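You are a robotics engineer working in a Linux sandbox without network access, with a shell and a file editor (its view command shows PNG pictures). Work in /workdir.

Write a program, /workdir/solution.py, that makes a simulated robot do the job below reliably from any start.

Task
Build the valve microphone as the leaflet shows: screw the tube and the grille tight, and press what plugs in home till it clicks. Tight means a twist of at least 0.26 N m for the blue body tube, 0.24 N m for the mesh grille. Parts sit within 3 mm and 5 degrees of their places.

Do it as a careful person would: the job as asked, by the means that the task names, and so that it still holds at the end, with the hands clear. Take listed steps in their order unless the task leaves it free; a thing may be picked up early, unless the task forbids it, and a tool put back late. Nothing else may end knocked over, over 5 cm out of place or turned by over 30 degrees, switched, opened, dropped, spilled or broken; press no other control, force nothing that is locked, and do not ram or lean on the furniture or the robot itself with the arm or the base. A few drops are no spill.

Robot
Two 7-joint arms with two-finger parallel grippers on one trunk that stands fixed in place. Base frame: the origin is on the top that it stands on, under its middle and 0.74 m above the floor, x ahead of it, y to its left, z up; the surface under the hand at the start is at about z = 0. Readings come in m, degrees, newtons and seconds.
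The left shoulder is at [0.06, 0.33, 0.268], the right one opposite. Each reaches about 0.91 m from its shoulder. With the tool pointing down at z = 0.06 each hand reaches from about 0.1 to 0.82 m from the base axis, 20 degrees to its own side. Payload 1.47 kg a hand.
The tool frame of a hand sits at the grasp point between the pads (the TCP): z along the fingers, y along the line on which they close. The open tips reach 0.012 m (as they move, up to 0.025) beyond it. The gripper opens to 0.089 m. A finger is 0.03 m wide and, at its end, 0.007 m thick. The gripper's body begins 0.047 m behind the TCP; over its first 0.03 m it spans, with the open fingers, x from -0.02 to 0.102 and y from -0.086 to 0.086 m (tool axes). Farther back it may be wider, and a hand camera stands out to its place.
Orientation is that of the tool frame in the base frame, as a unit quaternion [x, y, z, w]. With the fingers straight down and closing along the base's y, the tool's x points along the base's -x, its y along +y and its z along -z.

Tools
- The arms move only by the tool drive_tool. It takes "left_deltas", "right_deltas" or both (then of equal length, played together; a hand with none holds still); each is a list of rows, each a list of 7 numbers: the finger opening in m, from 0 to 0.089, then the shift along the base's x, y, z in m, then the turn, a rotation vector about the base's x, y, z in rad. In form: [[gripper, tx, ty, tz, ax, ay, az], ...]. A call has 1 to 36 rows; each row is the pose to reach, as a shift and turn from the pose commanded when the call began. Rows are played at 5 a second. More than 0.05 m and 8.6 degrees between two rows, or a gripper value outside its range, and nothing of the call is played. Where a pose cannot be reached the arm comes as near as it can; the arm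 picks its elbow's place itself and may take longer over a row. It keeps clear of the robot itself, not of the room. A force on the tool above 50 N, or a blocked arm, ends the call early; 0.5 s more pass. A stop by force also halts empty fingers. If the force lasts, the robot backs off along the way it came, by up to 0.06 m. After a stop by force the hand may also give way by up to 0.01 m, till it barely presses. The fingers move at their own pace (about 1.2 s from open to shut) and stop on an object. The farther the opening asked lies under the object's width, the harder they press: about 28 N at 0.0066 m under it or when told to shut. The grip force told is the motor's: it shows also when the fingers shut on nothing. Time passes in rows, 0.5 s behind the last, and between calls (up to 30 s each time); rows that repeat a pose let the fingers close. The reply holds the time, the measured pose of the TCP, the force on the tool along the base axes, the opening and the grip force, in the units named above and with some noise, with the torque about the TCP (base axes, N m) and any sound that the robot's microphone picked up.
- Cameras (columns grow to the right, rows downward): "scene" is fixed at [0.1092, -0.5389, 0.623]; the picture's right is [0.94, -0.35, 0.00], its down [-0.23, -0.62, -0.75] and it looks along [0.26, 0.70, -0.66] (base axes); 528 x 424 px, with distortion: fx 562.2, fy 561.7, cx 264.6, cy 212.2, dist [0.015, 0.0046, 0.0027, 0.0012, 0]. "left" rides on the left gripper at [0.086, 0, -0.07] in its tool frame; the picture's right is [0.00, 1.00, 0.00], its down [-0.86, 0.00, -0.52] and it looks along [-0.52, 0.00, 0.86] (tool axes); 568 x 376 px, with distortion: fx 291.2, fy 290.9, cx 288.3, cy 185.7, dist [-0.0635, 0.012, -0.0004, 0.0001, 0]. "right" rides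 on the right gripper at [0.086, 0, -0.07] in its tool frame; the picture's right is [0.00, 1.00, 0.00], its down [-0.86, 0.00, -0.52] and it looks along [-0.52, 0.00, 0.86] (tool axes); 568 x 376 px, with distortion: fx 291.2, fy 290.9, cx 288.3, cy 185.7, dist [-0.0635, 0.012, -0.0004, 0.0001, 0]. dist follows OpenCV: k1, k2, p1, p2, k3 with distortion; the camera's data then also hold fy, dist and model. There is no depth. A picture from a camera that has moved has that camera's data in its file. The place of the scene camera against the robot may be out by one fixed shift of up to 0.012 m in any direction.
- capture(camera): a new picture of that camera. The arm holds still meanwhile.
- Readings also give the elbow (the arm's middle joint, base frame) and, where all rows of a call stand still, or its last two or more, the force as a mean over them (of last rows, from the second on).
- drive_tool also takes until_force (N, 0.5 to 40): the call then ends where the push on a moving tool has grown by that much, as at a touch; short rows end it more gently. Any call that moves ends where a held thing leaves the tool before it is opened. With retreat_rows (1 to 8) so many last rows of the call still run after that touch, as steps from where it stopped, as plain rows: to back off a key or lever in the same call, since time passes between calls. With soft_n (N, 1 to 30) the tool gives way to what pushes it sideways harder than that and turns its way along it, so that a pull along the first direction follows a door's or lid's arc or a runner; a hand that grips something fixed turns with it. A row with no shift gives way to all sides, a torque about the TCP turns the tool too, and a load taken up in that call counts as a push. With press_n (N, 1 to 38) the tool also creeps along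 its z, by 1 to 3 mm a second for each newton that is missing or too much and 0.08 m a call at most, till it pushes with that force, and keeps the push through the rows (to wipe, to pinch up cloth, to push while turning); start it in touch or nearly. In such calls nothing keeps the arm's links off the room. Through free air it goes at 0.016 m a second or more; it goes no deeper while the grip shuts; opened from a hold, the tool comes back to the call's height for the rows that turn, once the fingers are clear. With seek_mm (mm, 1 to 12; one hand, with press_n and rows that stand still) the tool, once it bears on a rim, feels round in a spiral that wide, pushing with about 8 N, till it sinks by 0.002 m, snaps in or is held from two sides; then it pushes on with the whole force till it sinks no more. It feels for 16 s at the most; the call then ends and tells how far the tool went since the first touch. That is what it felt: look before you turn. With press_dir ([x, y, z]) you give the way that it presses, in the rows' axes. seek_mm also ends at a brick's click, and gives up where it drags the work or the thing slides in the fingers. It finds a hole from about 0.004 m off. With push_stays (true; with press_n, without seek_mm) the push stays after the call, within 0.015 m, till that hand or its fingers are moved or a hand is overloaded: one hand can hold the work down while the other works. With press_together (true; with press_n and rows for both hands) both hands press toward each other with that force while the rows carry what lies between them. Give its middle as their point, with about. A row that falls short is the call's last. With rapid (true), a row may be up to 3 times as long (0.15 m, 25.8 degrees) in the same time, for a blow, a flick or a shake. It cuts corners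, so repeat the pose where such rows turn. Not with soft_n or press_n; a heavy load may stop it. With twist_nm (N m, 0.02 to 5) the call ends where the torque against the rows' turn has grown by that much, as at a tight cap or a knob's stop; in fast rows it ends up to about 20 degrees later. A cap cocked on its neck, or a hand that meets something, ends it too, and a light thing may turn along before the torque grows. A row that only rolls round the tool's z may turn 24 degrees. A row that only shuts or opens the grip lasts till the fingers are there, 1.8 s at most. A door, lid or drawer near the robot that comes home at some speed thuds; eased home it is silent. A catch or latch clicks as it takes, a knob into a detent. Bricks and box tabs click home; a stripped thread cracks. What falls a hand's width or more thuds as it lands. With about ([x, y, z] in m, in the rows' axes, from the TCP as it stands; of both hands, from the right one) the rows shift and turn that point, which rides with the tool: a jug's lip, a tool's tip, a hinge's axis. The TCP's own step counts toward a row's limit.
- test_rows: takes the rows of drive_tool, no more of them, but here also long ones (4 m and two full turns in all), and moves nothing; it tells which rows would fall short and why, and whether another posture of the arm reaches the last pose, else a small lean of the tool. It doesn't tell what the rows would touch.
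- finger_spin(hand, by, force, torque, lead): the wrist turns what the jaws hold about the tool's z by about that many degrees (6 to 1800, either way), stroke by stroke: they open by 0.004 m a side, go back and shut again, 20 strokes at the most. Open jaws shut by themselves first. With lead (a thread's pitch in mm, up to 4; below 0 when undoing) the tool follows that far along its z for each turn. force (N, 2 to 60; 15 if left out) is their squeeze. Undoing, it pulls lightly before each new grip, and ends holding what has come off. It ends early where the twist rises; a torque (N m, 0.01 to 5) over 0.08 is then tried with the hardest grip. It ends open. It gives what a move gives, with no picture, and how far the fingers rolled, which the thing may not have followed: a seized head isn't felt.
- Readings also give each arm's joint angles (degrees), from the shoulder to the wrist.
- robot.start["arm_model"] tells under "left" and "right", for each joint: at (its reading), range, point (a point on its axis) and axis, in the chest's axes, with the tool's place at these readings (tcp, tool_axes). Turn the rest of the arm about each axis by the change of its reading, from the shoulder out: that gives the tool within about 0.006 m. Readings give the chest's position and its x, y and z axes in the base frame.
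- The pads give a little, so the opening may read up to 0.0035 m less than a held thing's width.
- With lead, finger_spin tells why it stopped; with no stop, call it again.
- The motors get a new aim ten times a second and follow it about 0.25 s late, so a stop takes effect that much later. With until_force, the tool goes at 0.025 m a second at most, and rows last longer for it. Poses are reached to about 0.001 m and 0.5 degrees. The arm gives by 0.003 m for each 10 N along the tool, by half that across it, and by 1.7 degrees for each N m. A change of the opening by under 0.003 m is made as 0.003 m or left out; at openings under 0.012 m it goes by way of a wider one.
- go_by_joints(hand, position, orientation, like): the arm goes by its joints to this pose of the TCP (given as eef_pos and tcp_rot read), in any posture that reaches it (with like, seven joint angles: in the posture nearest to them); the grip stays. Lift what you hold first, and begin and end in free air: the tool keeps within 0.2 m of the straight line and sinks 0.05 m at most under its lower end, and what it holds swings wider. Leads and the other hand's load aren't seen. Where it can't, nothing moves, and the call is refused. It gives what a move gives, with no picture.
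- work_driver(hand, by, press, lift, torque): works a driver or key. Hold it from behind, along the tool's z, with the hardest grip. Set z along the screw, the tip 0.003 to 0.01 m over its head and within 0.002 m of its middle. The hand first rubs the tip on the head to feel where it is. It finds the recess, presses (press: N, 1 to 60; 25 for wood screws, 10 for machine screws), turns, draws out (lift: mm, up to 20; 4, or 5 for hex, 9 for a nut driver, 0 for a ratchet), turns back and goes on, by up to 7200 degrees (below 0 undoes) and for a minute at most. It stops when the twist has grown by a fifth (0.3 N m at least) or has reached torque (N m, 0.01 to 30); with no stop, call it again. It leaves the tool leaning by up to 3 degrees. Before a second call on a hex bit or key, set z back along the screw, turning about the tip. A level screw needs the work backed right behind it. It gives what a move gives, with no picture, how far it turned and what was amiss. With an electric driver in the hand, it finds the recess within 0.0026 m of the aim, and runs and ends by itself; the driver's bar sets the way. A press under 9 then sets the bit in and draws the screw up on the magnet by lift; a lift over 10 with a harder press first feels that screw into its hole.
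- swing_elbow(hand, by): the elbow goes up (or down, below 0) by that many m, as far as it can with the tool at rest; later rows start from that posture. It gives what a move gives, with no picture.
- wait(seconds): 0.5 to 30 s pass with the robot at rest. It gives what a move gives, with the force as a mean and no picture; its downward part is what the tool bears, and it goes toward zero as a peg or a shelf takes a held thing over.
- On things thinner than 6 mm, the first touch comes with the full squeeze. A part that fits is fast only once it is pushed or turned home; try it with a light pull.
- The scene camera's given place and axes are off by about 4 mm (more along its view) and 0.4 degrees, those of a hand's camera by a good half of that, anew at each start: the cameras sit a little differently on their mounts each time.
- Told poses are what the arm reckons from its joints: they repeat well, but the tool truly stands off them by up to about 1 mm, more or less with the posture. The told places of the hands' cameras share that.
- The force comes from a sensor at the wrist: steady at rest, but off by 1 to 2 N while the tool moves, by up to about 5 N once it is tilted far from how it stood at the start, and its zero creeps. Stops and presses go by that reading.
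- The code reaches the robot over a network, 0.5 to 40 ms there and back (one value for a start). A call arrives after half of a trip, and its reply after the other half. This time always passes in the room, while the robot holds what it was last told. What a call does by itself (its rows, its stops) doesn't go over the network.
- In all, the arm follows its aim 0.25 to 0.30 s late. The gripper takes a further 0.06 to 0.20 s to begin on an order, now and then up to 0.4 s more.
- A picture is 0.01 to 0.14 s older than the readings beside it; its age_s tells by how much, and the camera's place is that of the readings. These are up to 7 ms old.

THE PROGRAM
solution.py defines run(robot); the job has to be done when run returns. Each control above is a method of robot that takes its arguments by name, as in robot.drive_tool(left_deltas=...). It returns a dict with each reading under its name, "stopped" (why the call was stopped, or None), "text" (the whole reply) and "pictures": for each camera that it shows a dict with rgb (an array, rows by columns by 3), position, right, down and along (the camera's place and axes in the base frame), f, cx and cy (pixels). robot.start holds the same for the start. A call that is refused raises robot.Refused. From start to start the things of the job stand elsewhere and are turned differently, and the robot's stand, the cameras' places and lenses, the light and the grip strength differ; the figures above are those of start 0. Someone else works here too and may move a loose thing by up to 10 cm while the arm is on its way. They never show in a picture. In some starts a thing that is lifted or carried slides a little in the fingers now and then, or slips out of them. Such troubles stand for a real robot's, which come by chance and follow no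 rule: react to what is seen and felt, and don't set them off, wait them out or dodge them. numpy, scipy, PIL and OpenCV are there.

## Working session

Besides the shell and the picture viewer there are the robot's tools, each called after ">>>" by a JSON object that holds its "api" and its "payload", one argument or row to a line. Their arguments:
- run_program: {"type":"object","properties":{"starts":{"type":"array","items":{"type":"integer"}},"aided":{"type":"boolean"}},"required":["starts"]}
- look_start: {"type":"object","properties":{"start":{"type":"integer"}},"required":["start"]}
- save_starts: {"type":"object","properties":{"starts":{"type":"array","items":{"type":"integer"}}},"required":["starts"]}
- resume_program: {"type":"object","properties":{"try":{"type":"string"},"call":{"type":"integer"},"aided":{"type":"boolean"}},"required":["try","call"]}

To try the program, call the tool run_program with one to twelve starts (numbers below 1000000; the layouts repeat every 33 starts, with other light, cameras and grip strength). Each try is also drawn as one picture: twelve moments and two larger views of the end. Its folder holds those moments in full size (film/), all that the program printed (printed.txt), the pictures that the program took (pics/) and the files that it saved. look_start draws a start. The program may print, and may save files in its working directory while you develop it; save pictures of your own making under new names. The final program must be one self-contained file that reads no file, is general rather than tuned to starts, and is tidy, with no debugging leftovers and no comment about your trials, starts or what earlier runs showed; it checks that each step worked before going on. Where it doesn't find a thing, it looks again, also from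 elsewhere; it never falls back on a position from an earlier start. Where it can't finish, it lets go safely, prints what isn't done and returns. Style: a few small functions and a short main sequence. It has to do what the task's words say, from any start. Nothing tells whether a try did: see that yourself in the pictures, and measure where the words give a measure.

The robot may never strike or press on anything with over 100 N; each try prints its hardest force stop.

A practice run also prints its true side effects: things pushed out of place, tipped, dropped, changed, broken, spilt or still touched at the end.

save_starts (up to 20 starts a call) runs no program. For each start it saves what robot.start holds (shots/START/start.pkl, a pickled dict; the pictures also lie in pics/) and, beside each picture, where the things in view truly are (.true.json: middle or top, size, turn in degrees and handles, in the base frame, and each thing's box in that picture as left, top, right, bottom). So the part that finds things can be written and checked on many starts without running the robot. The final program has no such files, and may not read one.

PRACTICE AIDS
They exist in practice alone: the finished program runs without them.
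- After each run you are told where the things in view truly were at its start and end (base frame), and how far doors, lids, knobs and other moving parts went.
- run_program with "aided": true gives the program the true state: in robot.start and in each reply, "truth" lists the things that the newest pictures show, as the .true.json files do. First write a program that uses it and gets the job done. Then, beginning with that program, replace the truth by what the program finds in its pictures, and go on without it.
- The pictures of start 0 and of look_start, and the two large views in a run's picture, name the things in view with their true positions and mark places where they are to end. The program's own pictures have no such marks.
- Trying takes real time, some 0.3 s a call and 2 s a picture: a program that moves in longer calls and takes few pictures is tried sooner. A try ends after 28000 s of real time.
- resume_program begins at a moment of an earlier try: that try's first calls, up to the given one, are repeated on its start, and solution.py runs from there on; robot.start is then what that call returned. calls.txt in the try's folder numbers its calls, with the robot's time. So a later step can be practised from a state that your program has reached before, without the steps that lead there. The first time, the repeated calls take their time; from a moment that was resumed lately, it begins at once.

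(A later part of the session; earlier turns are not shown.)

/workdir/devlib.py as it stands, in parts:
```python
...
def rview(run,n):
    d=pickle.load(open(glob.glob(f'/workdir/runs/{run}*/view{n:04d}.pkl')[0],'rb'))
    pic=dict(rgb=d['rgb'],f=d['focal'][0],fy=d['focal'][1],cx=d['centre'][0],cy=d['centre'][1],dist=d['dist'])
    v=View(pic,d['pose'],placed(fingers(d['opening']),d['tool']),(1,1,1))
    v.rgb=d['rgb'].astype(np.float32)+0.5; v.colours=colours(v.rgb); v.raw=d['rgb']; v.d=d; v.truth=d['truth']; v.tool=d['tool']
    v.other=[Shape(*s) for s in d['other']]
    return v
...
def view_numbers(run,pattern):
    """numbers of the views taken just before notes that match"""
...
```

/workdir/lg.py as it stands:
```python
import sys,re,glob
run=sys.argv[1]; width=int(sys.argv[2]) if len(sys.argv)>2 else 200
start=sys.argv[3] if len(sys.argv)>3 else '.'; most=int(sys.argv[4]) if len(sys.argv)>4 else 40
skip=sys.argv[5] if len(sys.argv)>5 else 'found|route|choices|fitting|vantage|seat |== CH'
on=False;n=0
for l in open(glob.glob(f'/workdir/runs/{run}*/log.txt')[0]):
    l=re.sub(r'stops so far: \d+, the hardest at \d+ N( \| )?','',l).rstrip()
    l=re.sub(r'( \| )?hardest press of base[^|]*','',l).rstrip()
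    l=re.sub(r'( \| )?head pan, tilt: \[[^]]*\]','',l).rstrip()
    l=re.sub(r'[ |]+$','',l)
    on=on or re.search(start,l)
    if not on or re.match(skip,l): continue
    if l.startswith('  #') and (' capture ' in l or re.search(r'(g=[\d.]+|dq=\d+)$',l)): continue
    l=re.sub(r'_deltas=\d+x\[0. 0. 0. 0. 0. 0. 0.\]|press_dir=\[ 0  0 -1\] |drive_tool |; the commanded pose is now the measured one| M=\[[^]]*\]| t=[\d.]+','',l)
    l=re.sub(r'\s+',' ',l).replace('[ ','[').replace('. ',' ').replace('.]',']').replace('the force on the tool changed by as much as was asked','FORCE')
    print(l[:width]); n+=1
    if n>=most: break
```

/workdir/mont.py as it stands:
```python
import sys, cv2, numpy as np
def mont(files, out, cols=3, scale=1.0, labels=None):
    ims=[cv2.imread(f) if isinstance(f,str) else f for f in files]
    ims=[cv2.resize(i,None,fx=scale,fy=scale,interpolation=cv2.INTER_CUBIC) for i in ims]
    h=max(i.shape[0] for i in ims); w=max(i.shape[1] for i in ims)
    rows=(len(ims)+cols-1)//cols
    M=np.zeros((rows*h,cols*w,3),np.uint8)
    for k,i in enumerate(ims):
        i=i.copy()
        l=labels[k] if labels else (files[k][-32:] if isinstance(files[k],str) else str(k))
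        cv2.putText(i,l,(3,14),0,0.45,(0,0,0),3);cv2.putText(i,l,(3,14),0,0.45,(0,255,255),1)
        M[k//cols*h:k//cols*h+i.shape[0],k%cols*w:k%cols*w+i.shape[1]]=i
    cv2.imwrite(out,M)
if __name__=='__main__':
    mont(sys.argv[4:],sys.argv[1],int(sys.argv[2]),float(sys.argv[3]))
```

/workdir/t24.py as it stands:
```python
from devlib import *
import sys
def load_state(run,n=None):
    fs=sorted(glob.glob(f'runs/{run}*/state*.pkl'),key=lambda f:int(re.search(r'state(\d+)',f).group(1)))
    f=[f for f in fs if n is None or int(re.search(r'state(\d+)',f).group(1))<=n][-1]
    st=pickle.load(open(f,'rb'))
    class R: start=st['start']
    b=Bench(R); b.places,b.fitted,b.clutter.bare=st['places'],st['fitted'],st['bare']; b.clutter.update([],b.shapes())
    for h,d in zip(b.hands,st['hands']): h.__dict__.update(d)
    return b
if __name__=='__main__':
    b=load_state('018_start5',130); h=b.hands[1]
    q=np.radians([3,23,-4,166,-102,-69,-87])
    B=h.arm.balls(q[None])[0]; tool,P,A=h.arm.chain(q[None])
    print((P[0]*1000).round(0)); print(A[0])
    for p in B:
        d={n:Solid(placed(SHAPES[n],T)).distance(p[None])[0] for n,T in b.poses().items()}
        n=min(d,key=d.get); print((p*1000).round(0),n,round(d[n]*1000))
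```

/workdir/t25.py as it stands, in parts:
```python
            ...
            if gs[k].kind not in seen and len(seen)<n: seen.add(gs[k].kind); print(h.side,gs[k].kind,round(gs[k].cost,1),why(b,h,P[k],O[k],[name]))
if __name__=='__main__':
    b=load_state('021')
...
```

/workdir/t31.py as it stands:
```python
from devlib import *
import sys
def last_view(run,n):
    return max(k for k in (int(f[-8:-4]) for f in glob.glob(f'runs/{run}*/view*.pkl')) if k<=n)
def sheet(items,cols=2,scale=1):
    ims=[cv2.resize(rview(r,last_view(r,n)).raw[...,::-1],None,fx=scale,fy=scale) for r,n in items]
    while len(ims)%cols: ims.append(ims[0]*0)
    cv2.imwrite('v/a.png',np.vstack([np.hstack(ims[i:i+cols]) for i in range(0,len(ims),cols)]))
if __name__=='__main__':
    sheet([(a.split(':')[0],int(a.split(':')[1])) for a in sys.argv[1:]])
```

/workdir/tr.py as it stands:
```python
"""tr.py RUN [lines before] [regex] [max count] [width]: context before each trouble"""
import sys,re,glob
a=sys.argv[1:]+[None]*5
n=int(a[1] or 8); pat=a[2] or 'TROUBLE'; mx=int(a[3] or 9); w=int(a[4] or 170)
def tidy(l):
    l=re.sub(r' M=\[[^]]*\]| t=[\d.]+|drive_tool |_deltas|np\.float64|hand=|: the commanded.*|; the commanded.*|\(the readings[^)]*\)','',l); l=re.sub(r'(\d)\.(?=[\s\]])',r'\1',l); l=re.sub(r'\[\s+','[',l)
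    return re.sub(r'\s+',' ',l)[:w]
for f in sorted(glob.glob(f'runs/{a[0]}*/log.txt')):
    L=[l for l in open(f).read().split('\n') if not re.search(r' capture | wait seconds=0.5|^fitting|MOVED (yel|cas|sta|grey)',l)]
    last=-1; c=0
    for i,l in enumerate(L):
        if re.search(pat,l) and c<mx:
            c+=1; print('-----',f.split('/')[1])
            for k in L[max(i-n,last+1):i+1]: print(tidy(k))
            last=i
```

```bash
cd /workdir && sed -i "s#runs/{a\[0\]}\*/log.txt#runs/{a[0]}/log.txt#" tr.py && sed -i "s#runs/{run}\*/log.txt#runs/{run}/log.txt#" lg.py && sed -i "s#runs/{run}\*/#runs/{run}/#g" devlib.py t31.py t24.py && for s in 1 3 9 19; do echo "== $s"; grep -E "^(choices|seat|relate|entered|sought|pressed|in hand|DONE|TROUBLE).*post" runs/033_start$s/log.txt | sed -E 's/np.float64//g; s/ +/ /g' | cut -c1-220 | head -16; done
```

```text
== 1
choices post ('left', (2.24), 1.5, (13.9, -14), 14) ('right', (2.01), 1.5, (13.9, -14), 14)
choices post ('left', (2.24), 1.5, (13.9, -14), 14) ('right', (2.01), 1.5, (13.9, -14), 14)
choices post ('right', (2.01), 1.5, (13.9, -14), 14)
in hand post 0.66 c=[ 369. -196.2 102.1] tilt=0.1 c=[ 369.7 -196.6 101.9] tilt=0.0 0.51 TRUE [ 369. -197. 102.] tilt=0 yaw=-90.0
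seat post [ 0.32 100. ]
in hand post 0.55 c=[366.3 4.3 109.1] tilt=2.6 c=[366.2 4.5 110.2] tilt=0.4 0.26 TRUE [366. 4. 110.] tilt=0 yaw=-177.0
relate post [0.7 0.6 0.13 0.48] [ 0.38 -0. -0.2 ] [-0.06 -0.23 0.02] [-0.41 1.85 0.43] [-0.1 0.02 0.86] [-0.86 0.71 -0.83] c=[366.3 3.9 109.2] tilt=2.4 TRUE [366. 4. 110.] tilt=0 yaw=-177.0
in hand post 0.56 c=[365.2 4.3 105. ] tilt=1.1 c=[365.1 6.7 104.5] tilt=0.1 0.28 TRUE [365. 6. 105.] tilt=2 yaw=-178.0
relate post [0.68 0.58 0. 0.48] [-0.07 0.04 -0.16] [0.07 0.07 0.01] [-0.05 -0.13 0.01] [-0.01 0.01 0.62] [-0.63 0.8 -0.56] c=[365.2 4.3 105.1] tilt=1.2 TRUE [365. 6. 105.] tilt=2 yaw=-178.0
entered post 22.67 c=[365.6 6.3 98.2] tilt=0.2 TRUE [365. 8. 99.] tilt=3 yaw=-178.0
TROUBLE the post did not go in
seat post [ 3.02 100. ]
in hand post 0.53 c=[365.3 4.9 112.3] tilt=1.8 c=[365.2 6.7 110.6] tilt=0.1 0.38 TRUE [365. 8. 111.] tilt=2 yaw=-179.0
relate post [0.64 0.58 0. 0.5 ] [ 0.14 0.01 -0.23] [-0.05 -0.07 0.02] [-0.21 0.51 1.48] [ 0.02 -0.01 0.54] [-0.89 0.35 -0.82] c=[365.3 4.7 112.4] tilt=1.9 TRUE [365. 8. 111.] tilt=2 yaw=-179.0
in hand post 0.53 c=[365.6 3.6 107. ] tilt=1.2 c=[365.4 6.8 105.9] tilt=0.5 0.27 TRUE [365. 10. 104.] tilt=0 yaw=-179.0
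relate post [0.65 0.56 0.47 0.51] [-0.3 0.04 0.4 ] [0.04 0.29 0. ] [ 0.01 -0.1 0.13] [-0.03 0.01 0.68] [-0.78 0.4 -0.66] c=[365.5 4. 106.7] tilt=1.5 TRUE [365. 10. 104.] tilt=0 yaw=-179.0
== 3
choices post ('left', (4.55), 2.33, (7.8, 60), 8) ('right', (4.04), 2.33, (7.8, 60), 8)
TROUBLE the post is not where it was
choices post ('left', (4.51), 2.33, (7.8, 60), 8) ('right', (4.04), 2.33, (7.8, -60), 8)
choices post ('left', (4.53), 2.33, (7.8, 60), 8) ('right', (4.04), 2.33, (7.8, -60), 8)
choices post ('left', (4.53), 2.33, (7.8, 60), 8) ('right', (4.04), 2.33, (7.8, -60), 8)
choices post ('left', (4.52), 2.33, (7.8, 60), 8) ('right', (4.04), 2.33, (7.8, -60), 8)
TROUBLE the post is not where it was
choices post ('left', (4.55), 2.33, (7.8, 60), 8) ('right', (4.04), 2.33, (7.8, 60), 8)
choices post ('left', (4.49), 2.33, (7.8, 60), 8) ('right', (4.02), 2.33, (7.8, 60), 8)
choices post ('right', (4.04), 2.33, (7.8, 60), 8)
in hand post 0.60 c=[ 369.9 -296.6 105.1] tilt=0.5 c=[ 369.8 -297.4 105.2] tilt=0.1 0.18 TRUE [ 370. -297. 105.] tilt=0 yaw=-91.0
seat post [ 1.49 100. ]
in hand post 0.54 c=[189.8 -96.3 109.6] tilt=1.1 c=[190.8 -96.9 110. ] tilt=0.2 0.29 TRUE [190. -96. 110.] tilt=1 yaw=146.0
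relate post [0.65 0.66 0.55 0.45] [-0.45 0.06 -0.28] [ 0.06 -0.49 -0.1 ] [-0.04 0.04 0.63] [-0.11 -0.04 0.39] [ 1.27 -0.14 -1.14] c=[190.2 -96.5 109.4] tilt=0.7 TRUE [190. -96. 110.] tilt=1 yaw=146.0
in hand post 0.52 c=[191.3 -96.7 105.3] tilt=0.9 c=[191.9 -97. 105.1] tilt=0.2 0.32 TRUE [192. -96. 106.] tilt=1 yaw=146.0
relate post [0.67 0.65 0.46 0.45] [-0.57 0. -1.1 ] [ 0.06 -0.13 -0.02] [ 0.03 -0.23 0. ] [-0.06 -0.02 0.3 ] [ 1.27 -0.42 -1.11] c=[192.3 -97.4 105.3] tilt=0.7 TRUE [192. -96. 106.] tilt=1 yaw=146.0
== 9
choices post ('left', (3.52), 1.5, (13.9, -14), 14) ('right', (1.97), 1.5, (13.9, -14), 14)
TROUBLE no hand reaches the post
choices post ('left', (3.88), 1.5, (13.9, -14), 14) ('right', (1.97), 1.5, (13.9, -14), 14)
choices post ('left', (3.88), 1.5, (13.9, -14), 14) ('right', (1.97), 1.5, (13.9, -14), 14)
choices post ('right', (1.97), 1.5, (13.9, -14), 14)
in hand post 0.66 c=[ 369.7 -297.6 100.6] tilt=0.6 c=[ 370.1 -298.1 100.9] tilt=0.9 0.45 TRUE [ 370. -298. 101.] tilt=0 yaw=-90.0
seat post [ 0.2 100. ]
in hand post 0.67 c=[333.3 -57.3 109.9] tilt=0.6 c=[333.8 -57.2 110.3] tilt=0.6 0.27 TRUE [335. -57. 111.] tilt=0 yaw=-86.0
relate post [0.8 0.61 0.46 0.54] [ 0.86 -0.01 -0.84] [ 0. -0.28 0.1 ] [-0.06 0.87 0.51] [ 0. -0.05 0.12] [ 0.36 0.31 -0.65] c=[334.4 -57.2 110.5] tilt=0.5 TRUE [335. -57. 111.] tilt=0 yaw=-86.0
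in hand post 0.65 c=[333.4 -55.8 104.6] tilt=0.8 c=[334.1 -55.6 105. ] tilt=0.8 0.50 TRUE [335. -56. 106.] tilt=1 yaw=-85.0
relate post [0.75 0.6 0.42 0.54] [ 0.61 0.01 -0.57] [ 0.04 -0.1 0.06] [-0.03 0.23 0. ] [ 0.01 -0.01 -0. ] [ 0.37 0.41 -0.59] c=[334.2 -55.7 105. ] tilt=0.7 TRUE [335. -56. 106.] tilt=1 yaw=-85.0
entered post 21.17 c=[334. -55.7 96.4] tilt=0.6 TRUE [334. -56. 97.] tilt=1 yaw=-85.0
sought post 2 59 19.97 c=[334.1 -55.7 95.2] tilt=0.7 TRUE [334. -56. 96.] tilt=1 yaw=-84.0
pressed post 14.38 0.71 c=[331.5 -56.2 76. ] tilt=0.8 TRUE [333. -56. 77.] tilt=1 yaw=-85.0
DONE post c=[334.3 -55.7 75.2] tilt=0.6 TRUE [335. -56. 77.] tilt=0 yaw=-85.0
== 19
choices post ('left', (7.75), 2.33, (7.8, -60), 8) ('right', (5.45), 2.17, (7.8, 45), 8)
choices post ('left', (7.76), 2.33, (7.8, 60), 8) ('right', (5.34), 2.17, (7.8, 45), 8)
choices post ('left', (7.76), 2.33, (7.8, 60), 8) ('right', (5.34), 2.17, (7.8, 45), 8)
choices post ('left', (7.81), 2.33, (7.8, -60), 8) ('right', (5.47), 2.17, (7.8, 45), 8)
choices post ('right', (5.46), 2.17, (7.8, 45), 8)
in hand post 0.43 c=[370.5 -46.3 104.7] tilt=2.1 c=[370. -47.7 104.6] tilt=0.1 0.19 TRUE [370. -47. 104.] tilt=0 yaw=-90.0
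seat post [ 3.47 100. ]
in hand post 0.63 c=[187.9 223.3 100.7] tilt=0.4 c=[187.8 223.2 109.4] tilt=0.4 0.25 TRUE [188. 225. 109.] tilt=2 yaw=85.0
relate post [0.75 0.63 0.27 0.5 ] [-0.46 -0.02 0.75] [ 0.1 -0.09 0.09] [-0.4 -0.52 1.3 ] [-0.07 -0.05 -0.49] [0.99 0.24 0.71] c=[187.9 223.6 99.8] tilt=0.3 TRUE [188. 225. 109.] tilt=2 yaw=85.0
in hand post 0.47 c=[189.4 223.6 104. ] tilt=1.1 c=[189.7 224.4 104.1] tilt=0.8 0.28 TRUE [190. 226. 114.] tilt=3 yaw=82.0
relate post [0.59 0.56 0.3 0.51] [-0.23 -0.06 0.51] [0.02 0.08 0.03] [-0. 0.19 -0.4 ] [-0.07 -0.01 0.41] [ 0.85 -0.27 0.17] c=[189.4 223.9 103.5] tilt=1.0 TRUE [190. 226. 114.] tilt=3 yaw=82.0
entered post 13.83 c=[189.4 224.1 88.7] tilt=0.3 TRUE [190. 226. 99.] tilt=3 yaw=83.0
sought post 0 59 13.83 c=[189.4 224.1 88.7] tilt=0.3 TRUE [190. 226. 99.] tilt=3 yaw=83.0
pressed post 27.02 -5.75 c=[185.3 204.8 69.1] tilt=1.4 TRUE [187. 213. 96.] tilt=14 yaw=83.0
TROUBLE the post did not click home
choices post ('left', (7.08), 2.33, (7.8, -60), 8) ('right', (6.18), 2.17, (7.8, -45), 8)
```

```bash
cd /workdir && cat > t41.py <<'EOF'
from devlib import *
import sys
def show(cases,name,out=420,half=None):
    ims=[]
    for run,n in cases:
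        v=rview(run,n); d=v.d
        im=cv2.resize(v.raw[...,::-1],None,fx=1.3,fy=1.3,interpolation=cv2.INTER_CUBIC); cv2.putText(im,f'{run} {n} {d["side"]}',(2,14),0,0.5,(0,0,255),1); ims.append(im)
    ims+=[ims[0]*0]*(len(ims)%2)
    cv2.imwrite('v/a.png',np.vstack([np.hstack(ims[k:k+2]) for k in range(0,len(ims),2)]))
if __name__=='__main__':
    cases=[]
    for run in sys.argv[2:]:
        ns,l=view_numbers(run,sys.argv[1])[0]; print(ns,l[:60]); cases+=[(run,n) for n in ns[-2:]]
    show(cases,'post')
EOF
export OMP_NUM_THREADS=1 OPENBLAS_NUM_THREADS=1; python t41.py '^relate post' 033_start1 033_start19
```

```text
[1052, 1057, 1063] relate post [0.7  0.6  0.13 0.48] [ 0.38 -0.   -0.2 ] [-0.06
[1039, 1049, 1055] relate post [0.75 0.63 0.27 0.5 ] [-0.46 -0.02  0.75] [ 0.1 
```

View /workdir/v/a.png

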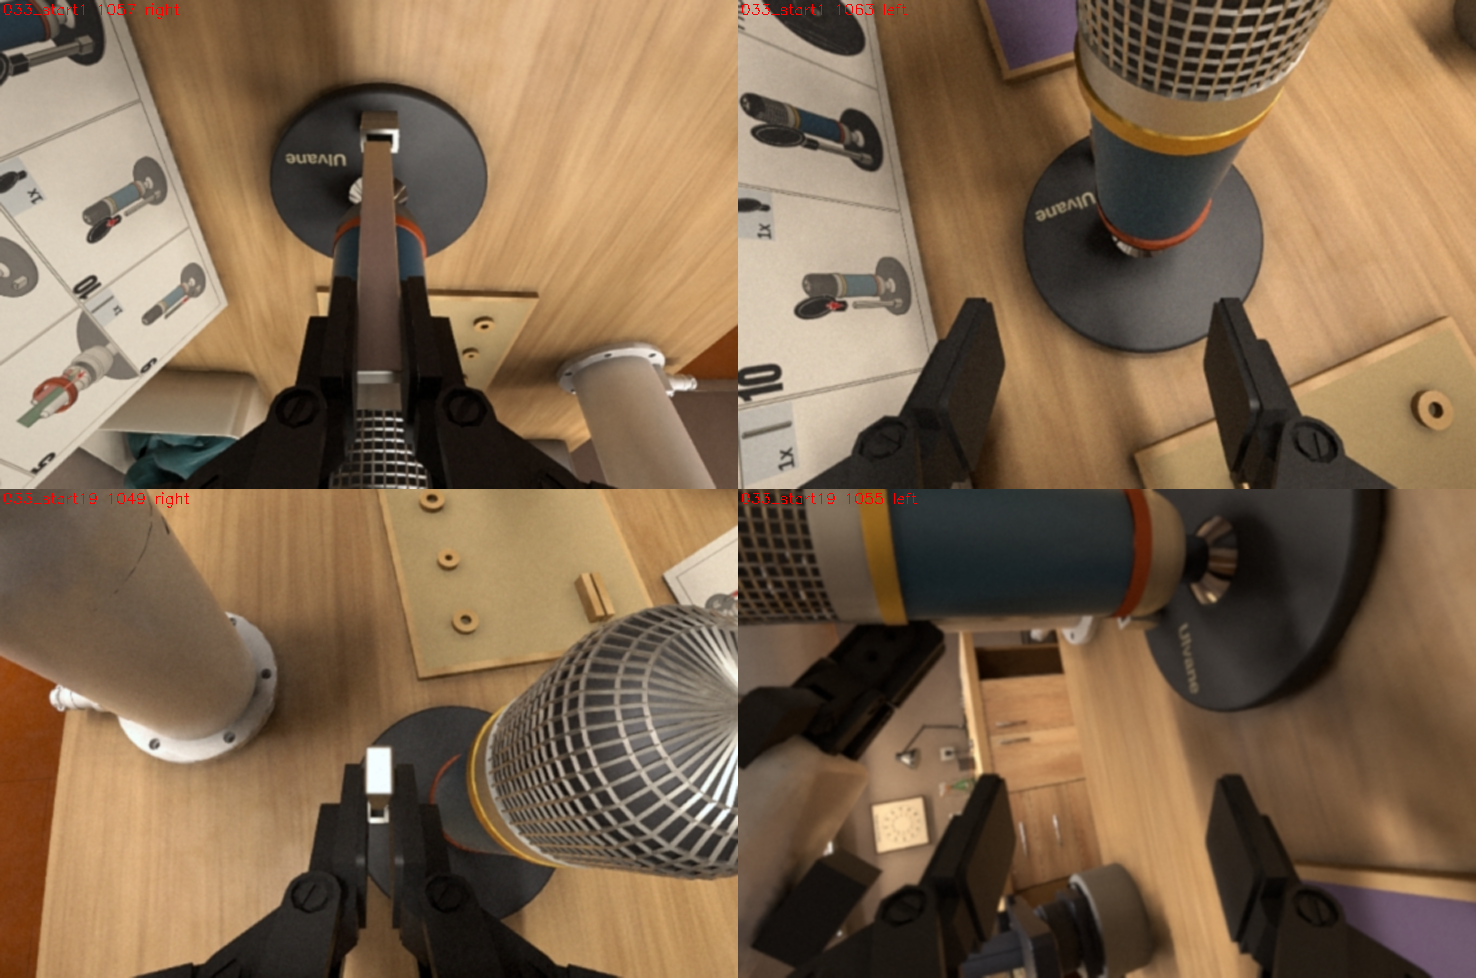

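```bash
cd /workdir && cat > t42.py <<'EOF'
import re,glob,sys,numpy as np
from numpy.linalg import norm
def vec(s): return np.array(s.split(),float)
rows=[]
for f in sorted(sum([glob.glob(f'runs/{p}*/log.txt') for p in sys.argv[1:]],[])):
    for l in open(f):
        m=re.match(r'in hand (.*?) ([\d.]+) c=\[(.*?)\] tilt=([\d.]+) c=\[(.*?)\] tilt=([\d.]+) (\S+) TRUE \[(.*?)\] tilt=(\d+)',l)
        if m:
            a,b,t=vec(m[3]),vec(m[5]),vec(m[8]); rows.append((f.split('/')[1],m[1],float(m[2]),norm(a-t),norm(b-t),float(m[4])-int(m[9]),float(m[6])-int(m[9]),a-t,b-t))
print(len(rows))
for r in rows:
    if max(r[3],r[4])>2.8 or max(abs(r[5]),abs(r[6]))>2.4 and max(abs(r[5]),abs(r[6]))<170: print(r[0],r[1],r[2],'fit err',r[7].round(0),round(r[5],1),'prior err',r[8].round(0),round(r[6],1))
EOF
python t42.py 033 032
```

```text
339
033_start1 transformer 0.52 fit err [-0.  0.  0.] 4.0 prior err [-0.  1.  0.] 3.3
033_start1 transformer 0.57 fit err [ 1. -0.  0.] 2.2 prior err [ 1. -1.  0.] 2.6
033_start1 valve 0.43 fit err [ 1. -3. -3.] 1.5 prior err [ 0. -2. -2.] -0.8
033_start1 circuit board 0.63 fit err [ 1. -1. -2.] -1.1 prior err [ 1. -1. -2.] -1.9
033_start1 capsule 0.61 fit err [ 0. -0. -0.] 3.2 prior err [0. 1. 1.] -0.5
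033_start1 capsule 0.56 fit err [ 0. -1. -1.] -3.7 prior err [ 0. -0. -1.] -3.8
033_start1 post 0.55 fit err [ 0.  0. -1.] 2.6 prior err [0. 0. 0.] 0.4
033_start1 post 0.53 fit err [ 0. -3.  1.] -0.2 prior err [ 0. -1. -0.] -1.9
033_start1 post 0.53 fit err [ 1. -6.  3.] 1.2 prior err [ 0. -3.  2.] 0.5
033_start12 transformer 0.51 fit err [0. 1. 1.] 3.3 prior err [0. 1. 1.] 2.8
033_start12 transformer 0.56 fit err [-0.  0.  0.] 2.8 prior err [ 0.  1. -0.] 3.7
033_start12 transformer 0.55 fit err [4. 6. 0.] -2.3 prior err [1. 0. 1.] 1.8
033_start12 transformer 0.47 fit err [-1. -5. -5.] -2.6 prior err [-0. -4. -3.] -3.0
033_start12 transformer 0.54 fit err [-0. -3. -4.] -1.6 prior err [-1. -5. -6.] -1.5
033_start12 transformer 0.61 fit err [1. 1. 0.] -0.9 prior err [ 1.  5. -7.] -11.6
033_start12 capacitor 0.6 fit err [0. 0. 1.] -2.5 prior err [ 1. -0.  0.] 0.8
033_start12 valve 0.49 fit err [ 0.  1. -0.] -3.4 prior err [-0.  1.  0.] -0.3
033_start12 valve 0.37 fit err [1. 2. 0.] 0.0 prior err [-1.  3. -3.] -0.7
033_start12 grille 0.5 fit err [ 1. -0.  2.] -1.2 prior err [1. 0. 3.] -2.5
033_start14 transformer 0.58 fit err [1. 1. 1.] -3.0 prior err [ 1.  0. -0.] 1.8
033_start14 transformer 0.62 fit err [ 1.  0. -0.] -2.4 prior err [1. 0. 1.] -3.2
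033_start14 transformer 0.45 fit err [ 1.  0. -0.] -6.8 prior err [1. 0. 1.] -2.3
033_start14 transformer 0.54 fit err [-1. -0.  0.] -0.4 prior err [-1. -1.  0.] -6.6
033_start14 valve 0.44 fit err [1. 3. 1.] -0.7 prior err [1. 3. 1.] -0.8
033_start14 circuit board 0.51 fit err [-0. -1. -0.] -2.6 prior err [-1. -1. -0.] -2.5
033_start14 circuit board 0.38 fit err [ 1.  2. -1.] 0.8 prior err [ 0.  0. -0.] -2.9
033_start14 capsule 0.38 fit err [1. 2. 0.] 1.6 prior err [ 1.  1. -0.] 0.2
033_start14 capsule 0.42 fit err [1. 2. 1.] -2.5 prior err [1. 2. 0.] -2.7
033_start18 transformer 0.66 fit err [-0. -1. -0.] -2.8 prior err [ 0. -0.  0.] -0.5
033_start18 transformer 0.78 fit err [-0.  1. -2.] -2.2 prior err [ 0.  1. -1.] -2.5
033_start18 transformer 0.62 fit err [-0.  2.  0.] -0.6 prior err [-3.  0. -3.] -1.0
033_start18 valve 0.5 fit err [-3. -1. -1.] 2.6 prior err [-3. -2. -1.] 1.7
033_start19 transformer 0.54 fit err [ 0. -1.  0.] -2.7 prior err [ 0. -1.  1.] -2.2
033_start19 transformer 0.72 fit err [ 0. -0. -3.] -2.3 prior err [ 0. -1. -1.] -2.4
033_start19 transformer 0.57 fit err [ 3.  6. -1.] -4.3 prior err [ 1.  1. -2.] -2.0
033_start19 transformer 0.53 fit err [ 0. -1. -1.] 0.1 prior err [-1. -5. -4.] -1.6
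033_start19 valve 0.43 fit err [ 1. -0. -0.] 3.0 prior err [ 2. -0.  0.] 1.8
033_start19 valve 0.43 fit err [-3. -3. -1.] 3.4 prior err [-0.  0. -0.] 0.8
033_start19 valve 0.43 fit err [-0. -2. -0.] -0.2 prior err [-1. -2. -1.] 2.7
033_start19 capsule 0.6 fit err [-0. -1. -0.] -3.4 prior err [ 0. -1.  0.] -1.3
033_start19 capsule 0.52 fit err [-1. -1.  1.] -3.8 prior err [-1. -1.  1.] -3.3
033_start19 capsule 0.51 fit err [ 0. -1.  1.] -4.6 prior err [-0. -1.  1.] -4.3
033_start19 post 0.63 fit err [-0. -2. -8.] -1.6 prior err [-0. -2.  0.] -1.6
033_start19 post 0.47 fit err [ -1.  -2. -10.] -1.9 prior err [ -0.  -2. -10.] -2.2
033_start20 valve 0.52 fit err [0. 2. 0.] -1.8 prior err [-0.  3. -0.] -0.6
033_start20 valve 0.55 fit err [ 0.  0. -0.] 2.6 prior err [-0.  0. -1.] -0.5
033_start21 transformer 0.55 fit err [-0. -1.  0.] 4.3 prior err [-0. -1.  0.] 2.4
033_start21 transformer 0.48 fit err [-0.  1.  0.] 2.5 prior err [-1.  1. -0.] 2.7
033_start21 circuit board 0.49 fit err [-1. -0. -3.] -0.2 prior err [-0. -0. -0.] -0.7
033_start21 circuit board 0.48 fit err [ 0. -0. -4.] -0.2 prior err [ 0.  0. -2.] -0.6
033_start21 capsule 0.37 fit err [0. 0. 1.] -2.9 prior err [0. 1. 1.] -1.4
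033_start21 capsule 0.61 fit err [ 1. -1.  1.] -2.9 prior err [ 1. -0.  1.] -2.8
033_start21 capsule 0.52 fit err [1. 0. 0.] -2.6 prior err [1. 0. 0.] -2.8
033_start21 grille 0.53 fit err [-1.  2. -2.] -18.9 prior err [2. 2. 3.] -7.9
033_start21 grille 0.52 fit err [  2.  -0. -10.] 177.5 prior err [ 1. -0. -9.] 178.6
033_start21 grille 0.52 fit err [-0.  9. -0.] 2.3 prior err [-1. 10. -0.] 1.7
033_start21 grille 0.52 fit err [-0. 12. -1.] 7.8 prior err [-0. 10. -1.] 2.5
033_start21 grille 0.44 fit err [ 0. -0. 14.] -175.8 prior err [ 2. -1. 11.] -175.5
033_start21 grille 0.43 fit err [ 0.  0. 15.] -175.2 prior err [ 0.  1. 14.] -175.6
033_start3 transformer 0.58 fit err [1. 0. 0.] 2.7 prior err [ 0. -0. -1.] 2.4
033_start3 transformer 0.63 fit err [-0. -1.  0.] 3.0 prior err [-0. -0.  0.] 3.1
033_start3 transformer 0.41 fit err [-0. -2.  0.] -0.3 prior err [-1. -2. -1.] 2.8
033_start3 capacitor 0.36 fit err [0. 1. 0.] 1.6 prior err [0. 1. 1.] 2.6
033_start3 valve 0.42 fit err [-0.  4. -1.] -3.0 prior err [-1.  4. -2.] -0.7
033_start3 valve 0.5 fit err [0. 0. 0.] 0.0 prior err [ 2.  2. -4.] -2.7
033_start3 grille 0.39 fit err [ 1. -1.  2.] -3.2 prior err [-0.  1.  1.] 1.0
033_start3 grille 0.57 fit err [-1.  0. -0.] 0.2 prior err [-2.  1.  2.] -4.6
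033_start9 transformer 0.65 fit err [-2. -0. -0.] 4.0 prior err [-2. -0.  0.] -0.1
033_start9 transformer 0.67 fit err [-2.  1. -1.] 3.7 prior err [-3.  0. -1.] 4.4
033_start9 transformer 0.48 fit err [-0.  0.  1.] -1.3 prior err [-0.  0.  0.] 2.8
033_start9 capacitor 0.48 fit err [ 0. -1.  0.] 1.2 prior err [ 0. -1.  0.] 2.9
033_start9 tube 0.72 fit err [-3.  0. -1.] 0.0 prior err [-3.  0. -1.] 0.1
033_start9 capsule 0.51 fit err [-1. -1. -1.] -3.5 prior err [-0. -1. -2.] -3.6
033_start9 capsule 0.64 fit err [-0. -1. -1.] -3.5 prior err [-1. -1. -1.] -3.7
033_start9 grille 0.62 fit err [-3.  1. -1.] -0.4 prior err [-3.  1. -1.] -0.9
```

```bash
cd /workdir && grep -nE "^(choices|hand over|in hand|sight|TROUBLE|MOVED|put down|seat|relate|DONE)|left the tool|slid|thud" runs/033_start21/log.txt | grep -vE "transformer|capacitor|valve|rubber|tube|brass|capsule" | sed -E 's/np.float64//g; s/ +/ /g; s/M=\[[^]]*\]//' | cut -c1-200 | head -48
```

```text
134:sight load [0.49 0.77 0.56 0.74 0.45] [-1.01 -0.26 1.05] [-0. -1.58 -0.1 ] [-0.19 0.26 -0.19]
343:sight load [0.71 0.73 0.46 0.77 0.41] [-1.65 0.08 1.05] [-0. 1.59 -0.06] [-0.66 -0.34 0.28]
496:sight load [0.54 0.55 0.48 0.57 0.45] [-1.04 -0.04 0.77] [-0.03 -0.76 0.07] [-0.46 -0.08 -0.04]
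574:choices circuit board ('left', (10.05), 6.09, 'loose', 5) ('right', (10.13), 6.09, 'loose', 5)
583:choices circuit board ('left', (10.05), 6.09, 'loose', 5) ('right', (10.14), 6.09, 'loose', 5)
593:choices circuit board ('left', (12.78), 6.09, 'loose', 5)
601: #447 t=734.9 drive_tool left_deltas=8x[ 0. 3.91 0.14 29.74 0. 0. 0. ] until_force=15 -> p=[436.6 170. 57.4] F=[-0.3 0.2 -0.7]  w=0.0 g=22.7 stopped in row 8 (left hand): the held thing left the t
602:TROUBLE the circuit board slipped from the fingers
663:choices circuit board ('left', (7.62), 3.13, (22, 60), 22) ('right', (9.56), 6.09, 'loose', 5)
673:choices circuit board ('left', (8.43), 3.93, (22, 60), 22) ('right', (12.62), 6.09, 'loose', 5)
682:choices circuit board ('left', (8.44), 3.93, (22, 60), 22)
692:TROUBLE the left hand met something on its way
756:choices circuit board ('left', (9.63), 4.36, (22, -60), 22) ('right', (10.35), 6.09, 'loose', 5)
764:choices circuit board ('left', (9.19), 3.93, (22, -60), 22) ('right', (9.24), 6.09, 'loose', 5)
770:choices circuit board ('left', (9.22), 3.93, (22, -60), 22)
780:TROUBLE the left hand met something on its way
848:choices circuit board ('left', (9.75), 6.09, 'loose', 5) ('right', (9.16), 6.09, 'loose', 5)
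866:choices circuit board ('left', (7.48), 5.38, 'loose', 5) ('right', (7.09), 5.38, 'loose', 5)
878:choices circuit board ('right', (7.6), 6.09, 'loose', 5)
889:in hand circuit board 0.79 c=[431.2 113.4 39.2] tilt=90.8 c=[430.8 113.8 38.6] tilt=90.9 0.60 TRUE [430. 114. 39.] tilt=91 yaw=175.0
890:put down circuit board 0.52 [0.37 0.08 0.04] 0.08
902:choices circuit board ('left', (3.19), 2.33, (22, 60), 22) ('right', (3.58), 2.33, (22, -60), 22)
920:choices circuit board ('left', (3.03), 2.33, (22, 60), 22) ('right', (3.3), 2.33, (22, -60), 22)
928:choices circuit board ('left', (3.04), 2.33, (22, 60), 22)
939:in hand circuit board 0.54 c=[340.1 120.2 39.5] tilt=85.5 c=[340.3 120.1 39.6] tilt=85.9 0.33 TRUE [340. 120. 40.] tilt=86 yaw=39.0
940:seat circuit board [ 0.1 100. ]
957:in hand circuit board 0.49 c=[ 276.2 -138.3 190.3] tilt=0.8 c=[ 276.9 -138.4 192.5] tilt=0.3 0.20 TRUE [ 277. -138. 193.] tilt=1 yaw=-94.0
958:relate circuit board [0.54 0.67 0.47 0.67] [-0.2 0.1 0.13] [-0.16 -0.09 -0.05] [-1.38 -0.46 -1.4 ] [ 0.11 -0.06 -0.1 ] [ 0.06 0.22 -0.32] c=[ 276.2 -138.2 190. ] tilt=0.9 TRUE [ 277. -138. 193.] t
965:in hand circuit board 0.48 c=[ 275. -139.1 135.5] tilt=0.8 c=[ 275. -138.8 137.5] tilt=0.4 0.01 TRUE [ 275. -139. 140.] tilt=1 yaw=-94.0
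966:relate circuit board [0.53 0.62 0.53 0.64] [-0.13 -0.1 -0.23] [ 0.13 -0.32 0.18] [ 0.07 -0.02 0.03] [ 0.06 -0.03 -0.06] [ 0.21 -0.04 -0.21] c=[ 275.3 -139.2 135.5] tilt=1.2 TRUE [ 275. -139. 140.]
995:DONE circuit board c=[ 275.2 -139. 125.1] tilt=0.1 TRUE [ 275. -139. 125.] tilt=0 yaw=-93.0
1146:sight load [0.67 0.77 0.41 0.72 0.38] [-0.02 -0.01 0.1 ] [-0. 0.04 0.01] [ 0.04 -0.09 -1.2 ]
1454:choices grille ('right', (2.9), 1.29, (54, 90), 54)
1464:choices grille ('right', (2.31), 0.25, (54, 90), 54)
1477:choices grille ('right', (2.34), 0.25, (54, 90), 54)
1489:in hand grille 0.60 c=[ 290.2 -422.8 72.8] tilt=89.3 c=[ 290.4 -423.3 72.4] tilt=89.5 0.22 TRUE [ 291. -422. 72.] tilt=90 yaw=-163.0
1490:hand over grille 0.00 (53, 0) 2.02 [ 0.37 -0.03 0.11]
1513:in hand grille 0.53 c=[371.3 -11.7 115.2] tilt=41.1 c=[374.1 -12.4 119.9] tilt=52.1 -0.09 TRUE [372. -14. 117.] tilt=60 yaw=-43.0
1524:sight load [0.53 0.25 0.4 0.27 0.32] [ 0.41 -0.02 -0.87] [0.02 0.19 0.08] [0.98 0.8 0.03]
1530:TROUBLE the right hand met something on its way
1581:seat grille [0. 0. 0.]
1606:TROUBLE the robot refused the right arm's way
1613:put down grille 0.24 [ 0.42 -0.08 0.06] 0.08
1620:MOVED mesh grille [418. -78. 41.] -> [410. -59. 33.] by #1162
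1685:choices grille ('left', (0.59), 0.0, (53, 0), 53) ('right', (12.63), 0.0, (53, 0), 53)
1697:choices grille ('left', (12.67), 0.0, (54, 90), 54) ('right', (0.54), 0.0, (54, 90), 54)
1716:choices grille ('left', (12.67), 0.0, (54, 90), 54) ('right', (0.54), 0.0, (54, 90), 54)
1728:choices grille ('left', (12.67), 0.0, (54, 180), 54) ('right', (0.49), 0.0, (54, 180), 54)
```

```bash
cd /workdir && tidy(){ sed -E 's/np.float64//g; s/ +/ /g; s/ M=\[[^]]*\]//; s/ t=[0-9.]+//; s/drive_tool //; s/_deltas//; s/\[ /[/g' | cut -c1-${1:-190}; }; sed -n '1476,1531p' runs/033_start21/log.txt | grep -vE "capture|wait sec|^route" | tidy 200 | awk 'NR<40'; echo; sed -n '686,692p;774,780p' runs/033_start21/log.txt | tidy
```

```text
seen grille 0.71 0.74 2 c=[297.8 -420.5 35.6] tilt=88.5 c=[297.3 -420.1 36.3] tilt=89.1 TRUE [298. -420. 36.] tilt=90 yaw=-161.0
choices grille ('right', (2.34), 0.25, (54, 90), 54)
 #1063 right=7x[66. 12.13 4.07 -49.11 0.45 0.01 0.21] until_force=8 -> p=[296.7 -448. 72.1] F=[0.6 -0.6 0.2] w=66.3 g=0.0 
seen grille 0.67 0.72 3 c=[297.7 -420.3 36.2] tilt=89.3 c=[297.6 -420.2 36.4] tilt=89.3 TRUE [298. -420. 36.] tilt=90 yaw=-161.0
 #1066 right=2x[66. 2.16 2.3 -9.29 -0.71 0. 0.22] until_force=8 -> p=[299. -445.7 62.4] F=[0.4 -0.5 0.3] w=66.3 g=0.0 
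 #1067 right=11x[66. 4.76 1.95 -18.81 -0.05 0.12 0.14] until_force=3.5 -> p=[303.7 -442.8 43.4] F=[0.2 -0.5 0.4] w=66.3 g=0.0 
 #1068 right=3x[0. 0. 0. 0. 0. 0. 0.] -> p=[304.5 -442.9 43.5] F=[0.26 -0.52 0.13] w=52.6 g=27.1 
 #1069 right=7x[0. -7.11 -2.85 29.01 0. 0. 0. ] until_force=15 -> p=[297. -446.1 73.1] F=[0.6 -0.4 -0.4] w=52.6 g=26.5 
 #1070 right=3x[0. 0. 0. 6.58 0. 0. 0. ] until_force=8 -> p=[296.7 -445.6 79.8] F=[0.7 -0.6 -0.7] w=52.6 g=26.6 
in hand grille 0.60 c=[290.2 -422.8 72.8] tilt=89.3 c=[290.4 -423.3 72.4] tilt=89.5 0.22 TRUE [291. -422. 72.] tilt=90 yaw=-163.0
hand over grille 0.00 (53, 0) 2.02 [0.37 -0.03 0.11]
 #1073 go_by_joints hand=right -> p=[258.7 -481.8 254.2] F=[0.4 -0.3 -0.4] w=52.6 g=27.4 q=[-41. -22. -8. 134. -170. -60. 18.] dq=1 
 #1074 go_by_joints hand=right -> p=[468.7 -533.2 336.5] F=[-0.7 0.6 -0.2] w=52.6 g=27.2 q=[-35. -20. -7. 131. -132. -24. 8.] dq=1 
 #1074 REFUSED go_by_joints right [-29. -17. -7. 127. -96. 12. -0.]: it found no way there; nothing moved
 #1075 go_by_joints hand=right -> p=[411. -531.1 422.7] F=[-0.9 0. -0.3] w=52.6 g=27.2 q=[-62. -20. -4. 131. -107. -59. -76.] dq=3 
 #1076 go_by_joints hand=right -> p=[515.5 -595.9 437.8] F=[-0.6 1.1 -0.1] w=52.6 g=26.6 q=[-47. -18. -1. 131. -82. -20. -58.] dq=2 
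 #1076 REFUSED go_by_joints right [-30. -16. 1. 130. -59. 20. -37.]: it found no way there; nothing moved
 #1077 go_by_joints hand=right -> p=[479.3 -415.5 451.7] F=[-0.9 -1.3 -0.2] w=52.3 g=26.6 q=[-44. -18. -2. 131. -96. -60. -33.] dq=2 
 #1078 go_by_joints hand=right -> p=[543.8 -539. 513.2] F=[-1. -0.3 0.3] w=52.3 g=26.1 q=[-45. -16. 1. 130. -64. -37. -50.] dq=2 
 #1079 go_by_joints hand=right -> p=[537.1 -654.1 488.2] F=[-0.7 1.1 0.7] w=52.3 g=25.5 q=[-41. -14. -1. 129. -37. -13. -63.] dq=6 
 #1080 go_by_joints hand=right -> p=[513.2 -680.4 388.5] F=[-0.4 1.1 -0.1] w=51.9 g=24.2 q=[-35. -12. -3. 129. -1. 11. -85.] dq=2 
 #1081 go_by_joints hand=right -> p=[518.6 -592.3 300.8] F=[-0.2 0. -0.6] w=51.9 g=24.7 q=[-31. -10. -3. 128. 33. 34. -104.] dq=2 
 #1082 go_by_joints hand=right -> p=[520.6 -323.7 287.7] F=[0. -2.1 -0.4] w=51.5 g=24.3 q=[-18. -10. 1. 127. 48. 64. -99.] dq=2 
 #1083 go_by_joints hand=right -> p=[398.5 -104.1 355.7] F=[1.5 -3.9 0.1] w=51.5 g=23.9 q=[0. -10. 1. 126. 61. 94. -93.] dq=2 
 #1084 go_by_joints hand=right -> p=[220.2 -25.7 471.2] F=[3. -4.4 1.4] w=51.5 g=24.1 q=[19. -10. -0. 125. 75. 124. -87.] dq=1 
 #1085 go_by_joints hand=right -> p=[313.8 10.8 290.7] F=[2.2 -4.6 0.6] w=51.5 g=24.1 q=[18. 0. 2. 130. 69. 93. -94.] dq=2 
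 #1086 go_by_joints hand=right -> p=[368.3 -34.4 109.5] F=[1.7 -3.1 0.3] w=51.5 g=23.8 q=[19. 10. 2. 135. 63. 62. -101.] dq=1 
 #1087 left=3x[65. 0. 0. 0. 0. 0. 0.] -> p=[334.7 722.2 330.8] F=[-0.27 0.03 -0.81] w=64.0 g=0.1 
in hand grille 0.53 c=[371.3 -11.7 115.2] tilt=41.1 c=[374.1 -12.4 119.9] tilt=52.1 -0.09 TRUE [372. -14. 117.] tilt=60 yaw=-43.0
 #1090 go_by_joints hand=left -> p=[325.8 668.1 403.6] F=[-0.1 -0.3 -0.6] w=64.0 g=0.0 q=[-40. -16. -14. 107. 7. 80. 0.] dq=0 
 #1091 go_by_joints hand=left -> p=[512.4 450.3 397.2] F=[-0.3 -0.4 -0.5] w=64.0 g=0.1 q=[-9. -4. -8. 95. 5. 85. 56.] dq=1 
 #1092 go_by_joints hand=left -> p=[440.1 126.4 244.9] F=[-1.5 0.3 -0.2] w=64.0 g=0.1 q=[21. 8. -1. 103. 14. 90. 112.] dq=2 
 #1093 go_by_joints hand=left -> p=[412.8 37.2 188.7] F=[-1.5 0.5 0.1] w=64.0 g=0.0 q=[20. 10. 2. 117. 40. 73. 101.] dq=4 
 #1096 left=7x[65. -23.24 -27.77 -42.09 -0.07 0.14 0. ] until_force=8 -> p=[390.1 9.7 146.4] F=[-1.5 0.7 0.5] w=64.0 g=0.0 
sight load [0.53 0.25 0.4 0.27 0.32] [0.41 -0.02 -0.87] [0.02 0.19 0.08] [0.98 0.8 0.03]
 #1099 left=2x[65. -3.38 -4.89 -6.76 -0. 0.29 -0.3 ] until_force=8 -> p=[386.7 3.7 139.8] F=[-1.6 0.7 -0.1] w=64.0 g=0.0 
 #1100 left=9x[65. -6.3 -6.3 -11.26 0.09 -0.36 0.19] until_force=3.5 -> p=[380.6 -2.2 128.2] F=[-1.7 0.4 -0.1] w=64.0 g=0.0 
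 #1101 left=3x[0. 0. 0. 0. 0. 0. 0.] -> p=[381.2 -1.4 129.8] F=[-2.04 2.17 2.7 ] w=51.5 g=27.6 
 #1102 right=3x[63.5 0. 0. 0. 0. 0. 0. ] -> p=[368.6 -33.9 108.8] F=[1.91 -5.21 -2.89] w=64.7 g=2.2 

seen circuit board 0.78 0.81 3 c=[425.6 113.4 7.9] tilt=90.7 c=[425.9 113.5 8.1] tilt=90.9 TRUE [426. 113. 8.] tilt=91 yaw=175.0
 #503 left=6x[34. 0. 0. 40. 0. 0. 0.] until_force=8 -> p=[438.5 167.9 98.3] F=[-0.9 0.6 0.1] w=33.9 g=0.1 
route [0.02 0. 0. ] 7
 #504 go_by_joints hand=left -> p=[438.4 165.4 99.4] F=[-0.4 0.6 0.2] w=33.9 g=0.1 q=[9. 7. 1. 134. 40. 54. 68.] dq=1 
 #505 go_by_joints hand=left -> p=[436.7 163.1 99.9] F=[-0.4 0.5 0.3] w=33.9 g=0.0 q=[9. 6. 1. 136. 41. 52. 69.] dq=1 
 #506 left=6x[34. -0.18 0.18 -49.75 0.12 0.04 -0.08] until_force=8 -> p=[437.6 163.5 56.5] F=[-0.7 0. 0. ] w=33.9 g=0.0 stopped in row 6 (left hand): the force on the tool changed by as much
TROUBLE the left hand met something on its way
seen circuit board 0.85 0.84 3 c=[426. 113.3 7.6] tilt=90.1 c=[426. 113.6 7.8] tilt=89.9 TRUE [426. 113. 8.] tilt=91 yaw=175.0
 #561 left=5x[34. 0. 0. 40. 0. 0. 0.] until_force=8 -> p=[438.1 167.5 98.2] F=[-0.8 0.6 -0.5] w=34.3 g=0.1 
route [0.03 0. 0. ] 7
 #562 go_by_joints hand=left -> p=[437.8 165.1 99. ] F=[-0.8 0.8 -0.2] w=34.3 g=0.0 q=[8. 6. 2. 136. 41. 52. -111.] dq=1 
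 #563 go_by_joints hand=left -> p=[435.7 162.5 100.3] F=[-0.9 0.7 -0.2] w=34.3 g=0.0 q=[9. 5. 2. 136. 40. 52. -111.] dq=2 
 #564 left=6x[34. 0.64 0.22 -49.82 -0.24 -0.1 0.22] until_force=8 -> p=[437.7 162.9 54.6] F=[-1. 0.5 -0.3] w=34.3 g=0.0 stopped in row 6 (left hand): the force on the tool changed by as much
TROUBLE the left hand met something on its way
```

```bash
cd /workdir && export OMP_NUM_THREADS=1 OPENBLAS_NUM_THREADS=1; ls runs/033_start21/view05* | head -30 | xargs -n1 basename | tr '\n' ' '; python t31.py 033_start21:543 033_start21:560 033_start21:1089 033_start21:1098
```

```text
view0502.pkl view0516.pkl view0521.pkl view0527.pkl view0537.pkl view0542.pkl view0549.pkl view0553.pkl view0557.pkl view0560.pkl view0575.pkl view0582.pkl view0588.pkl view0598.pkl 
```

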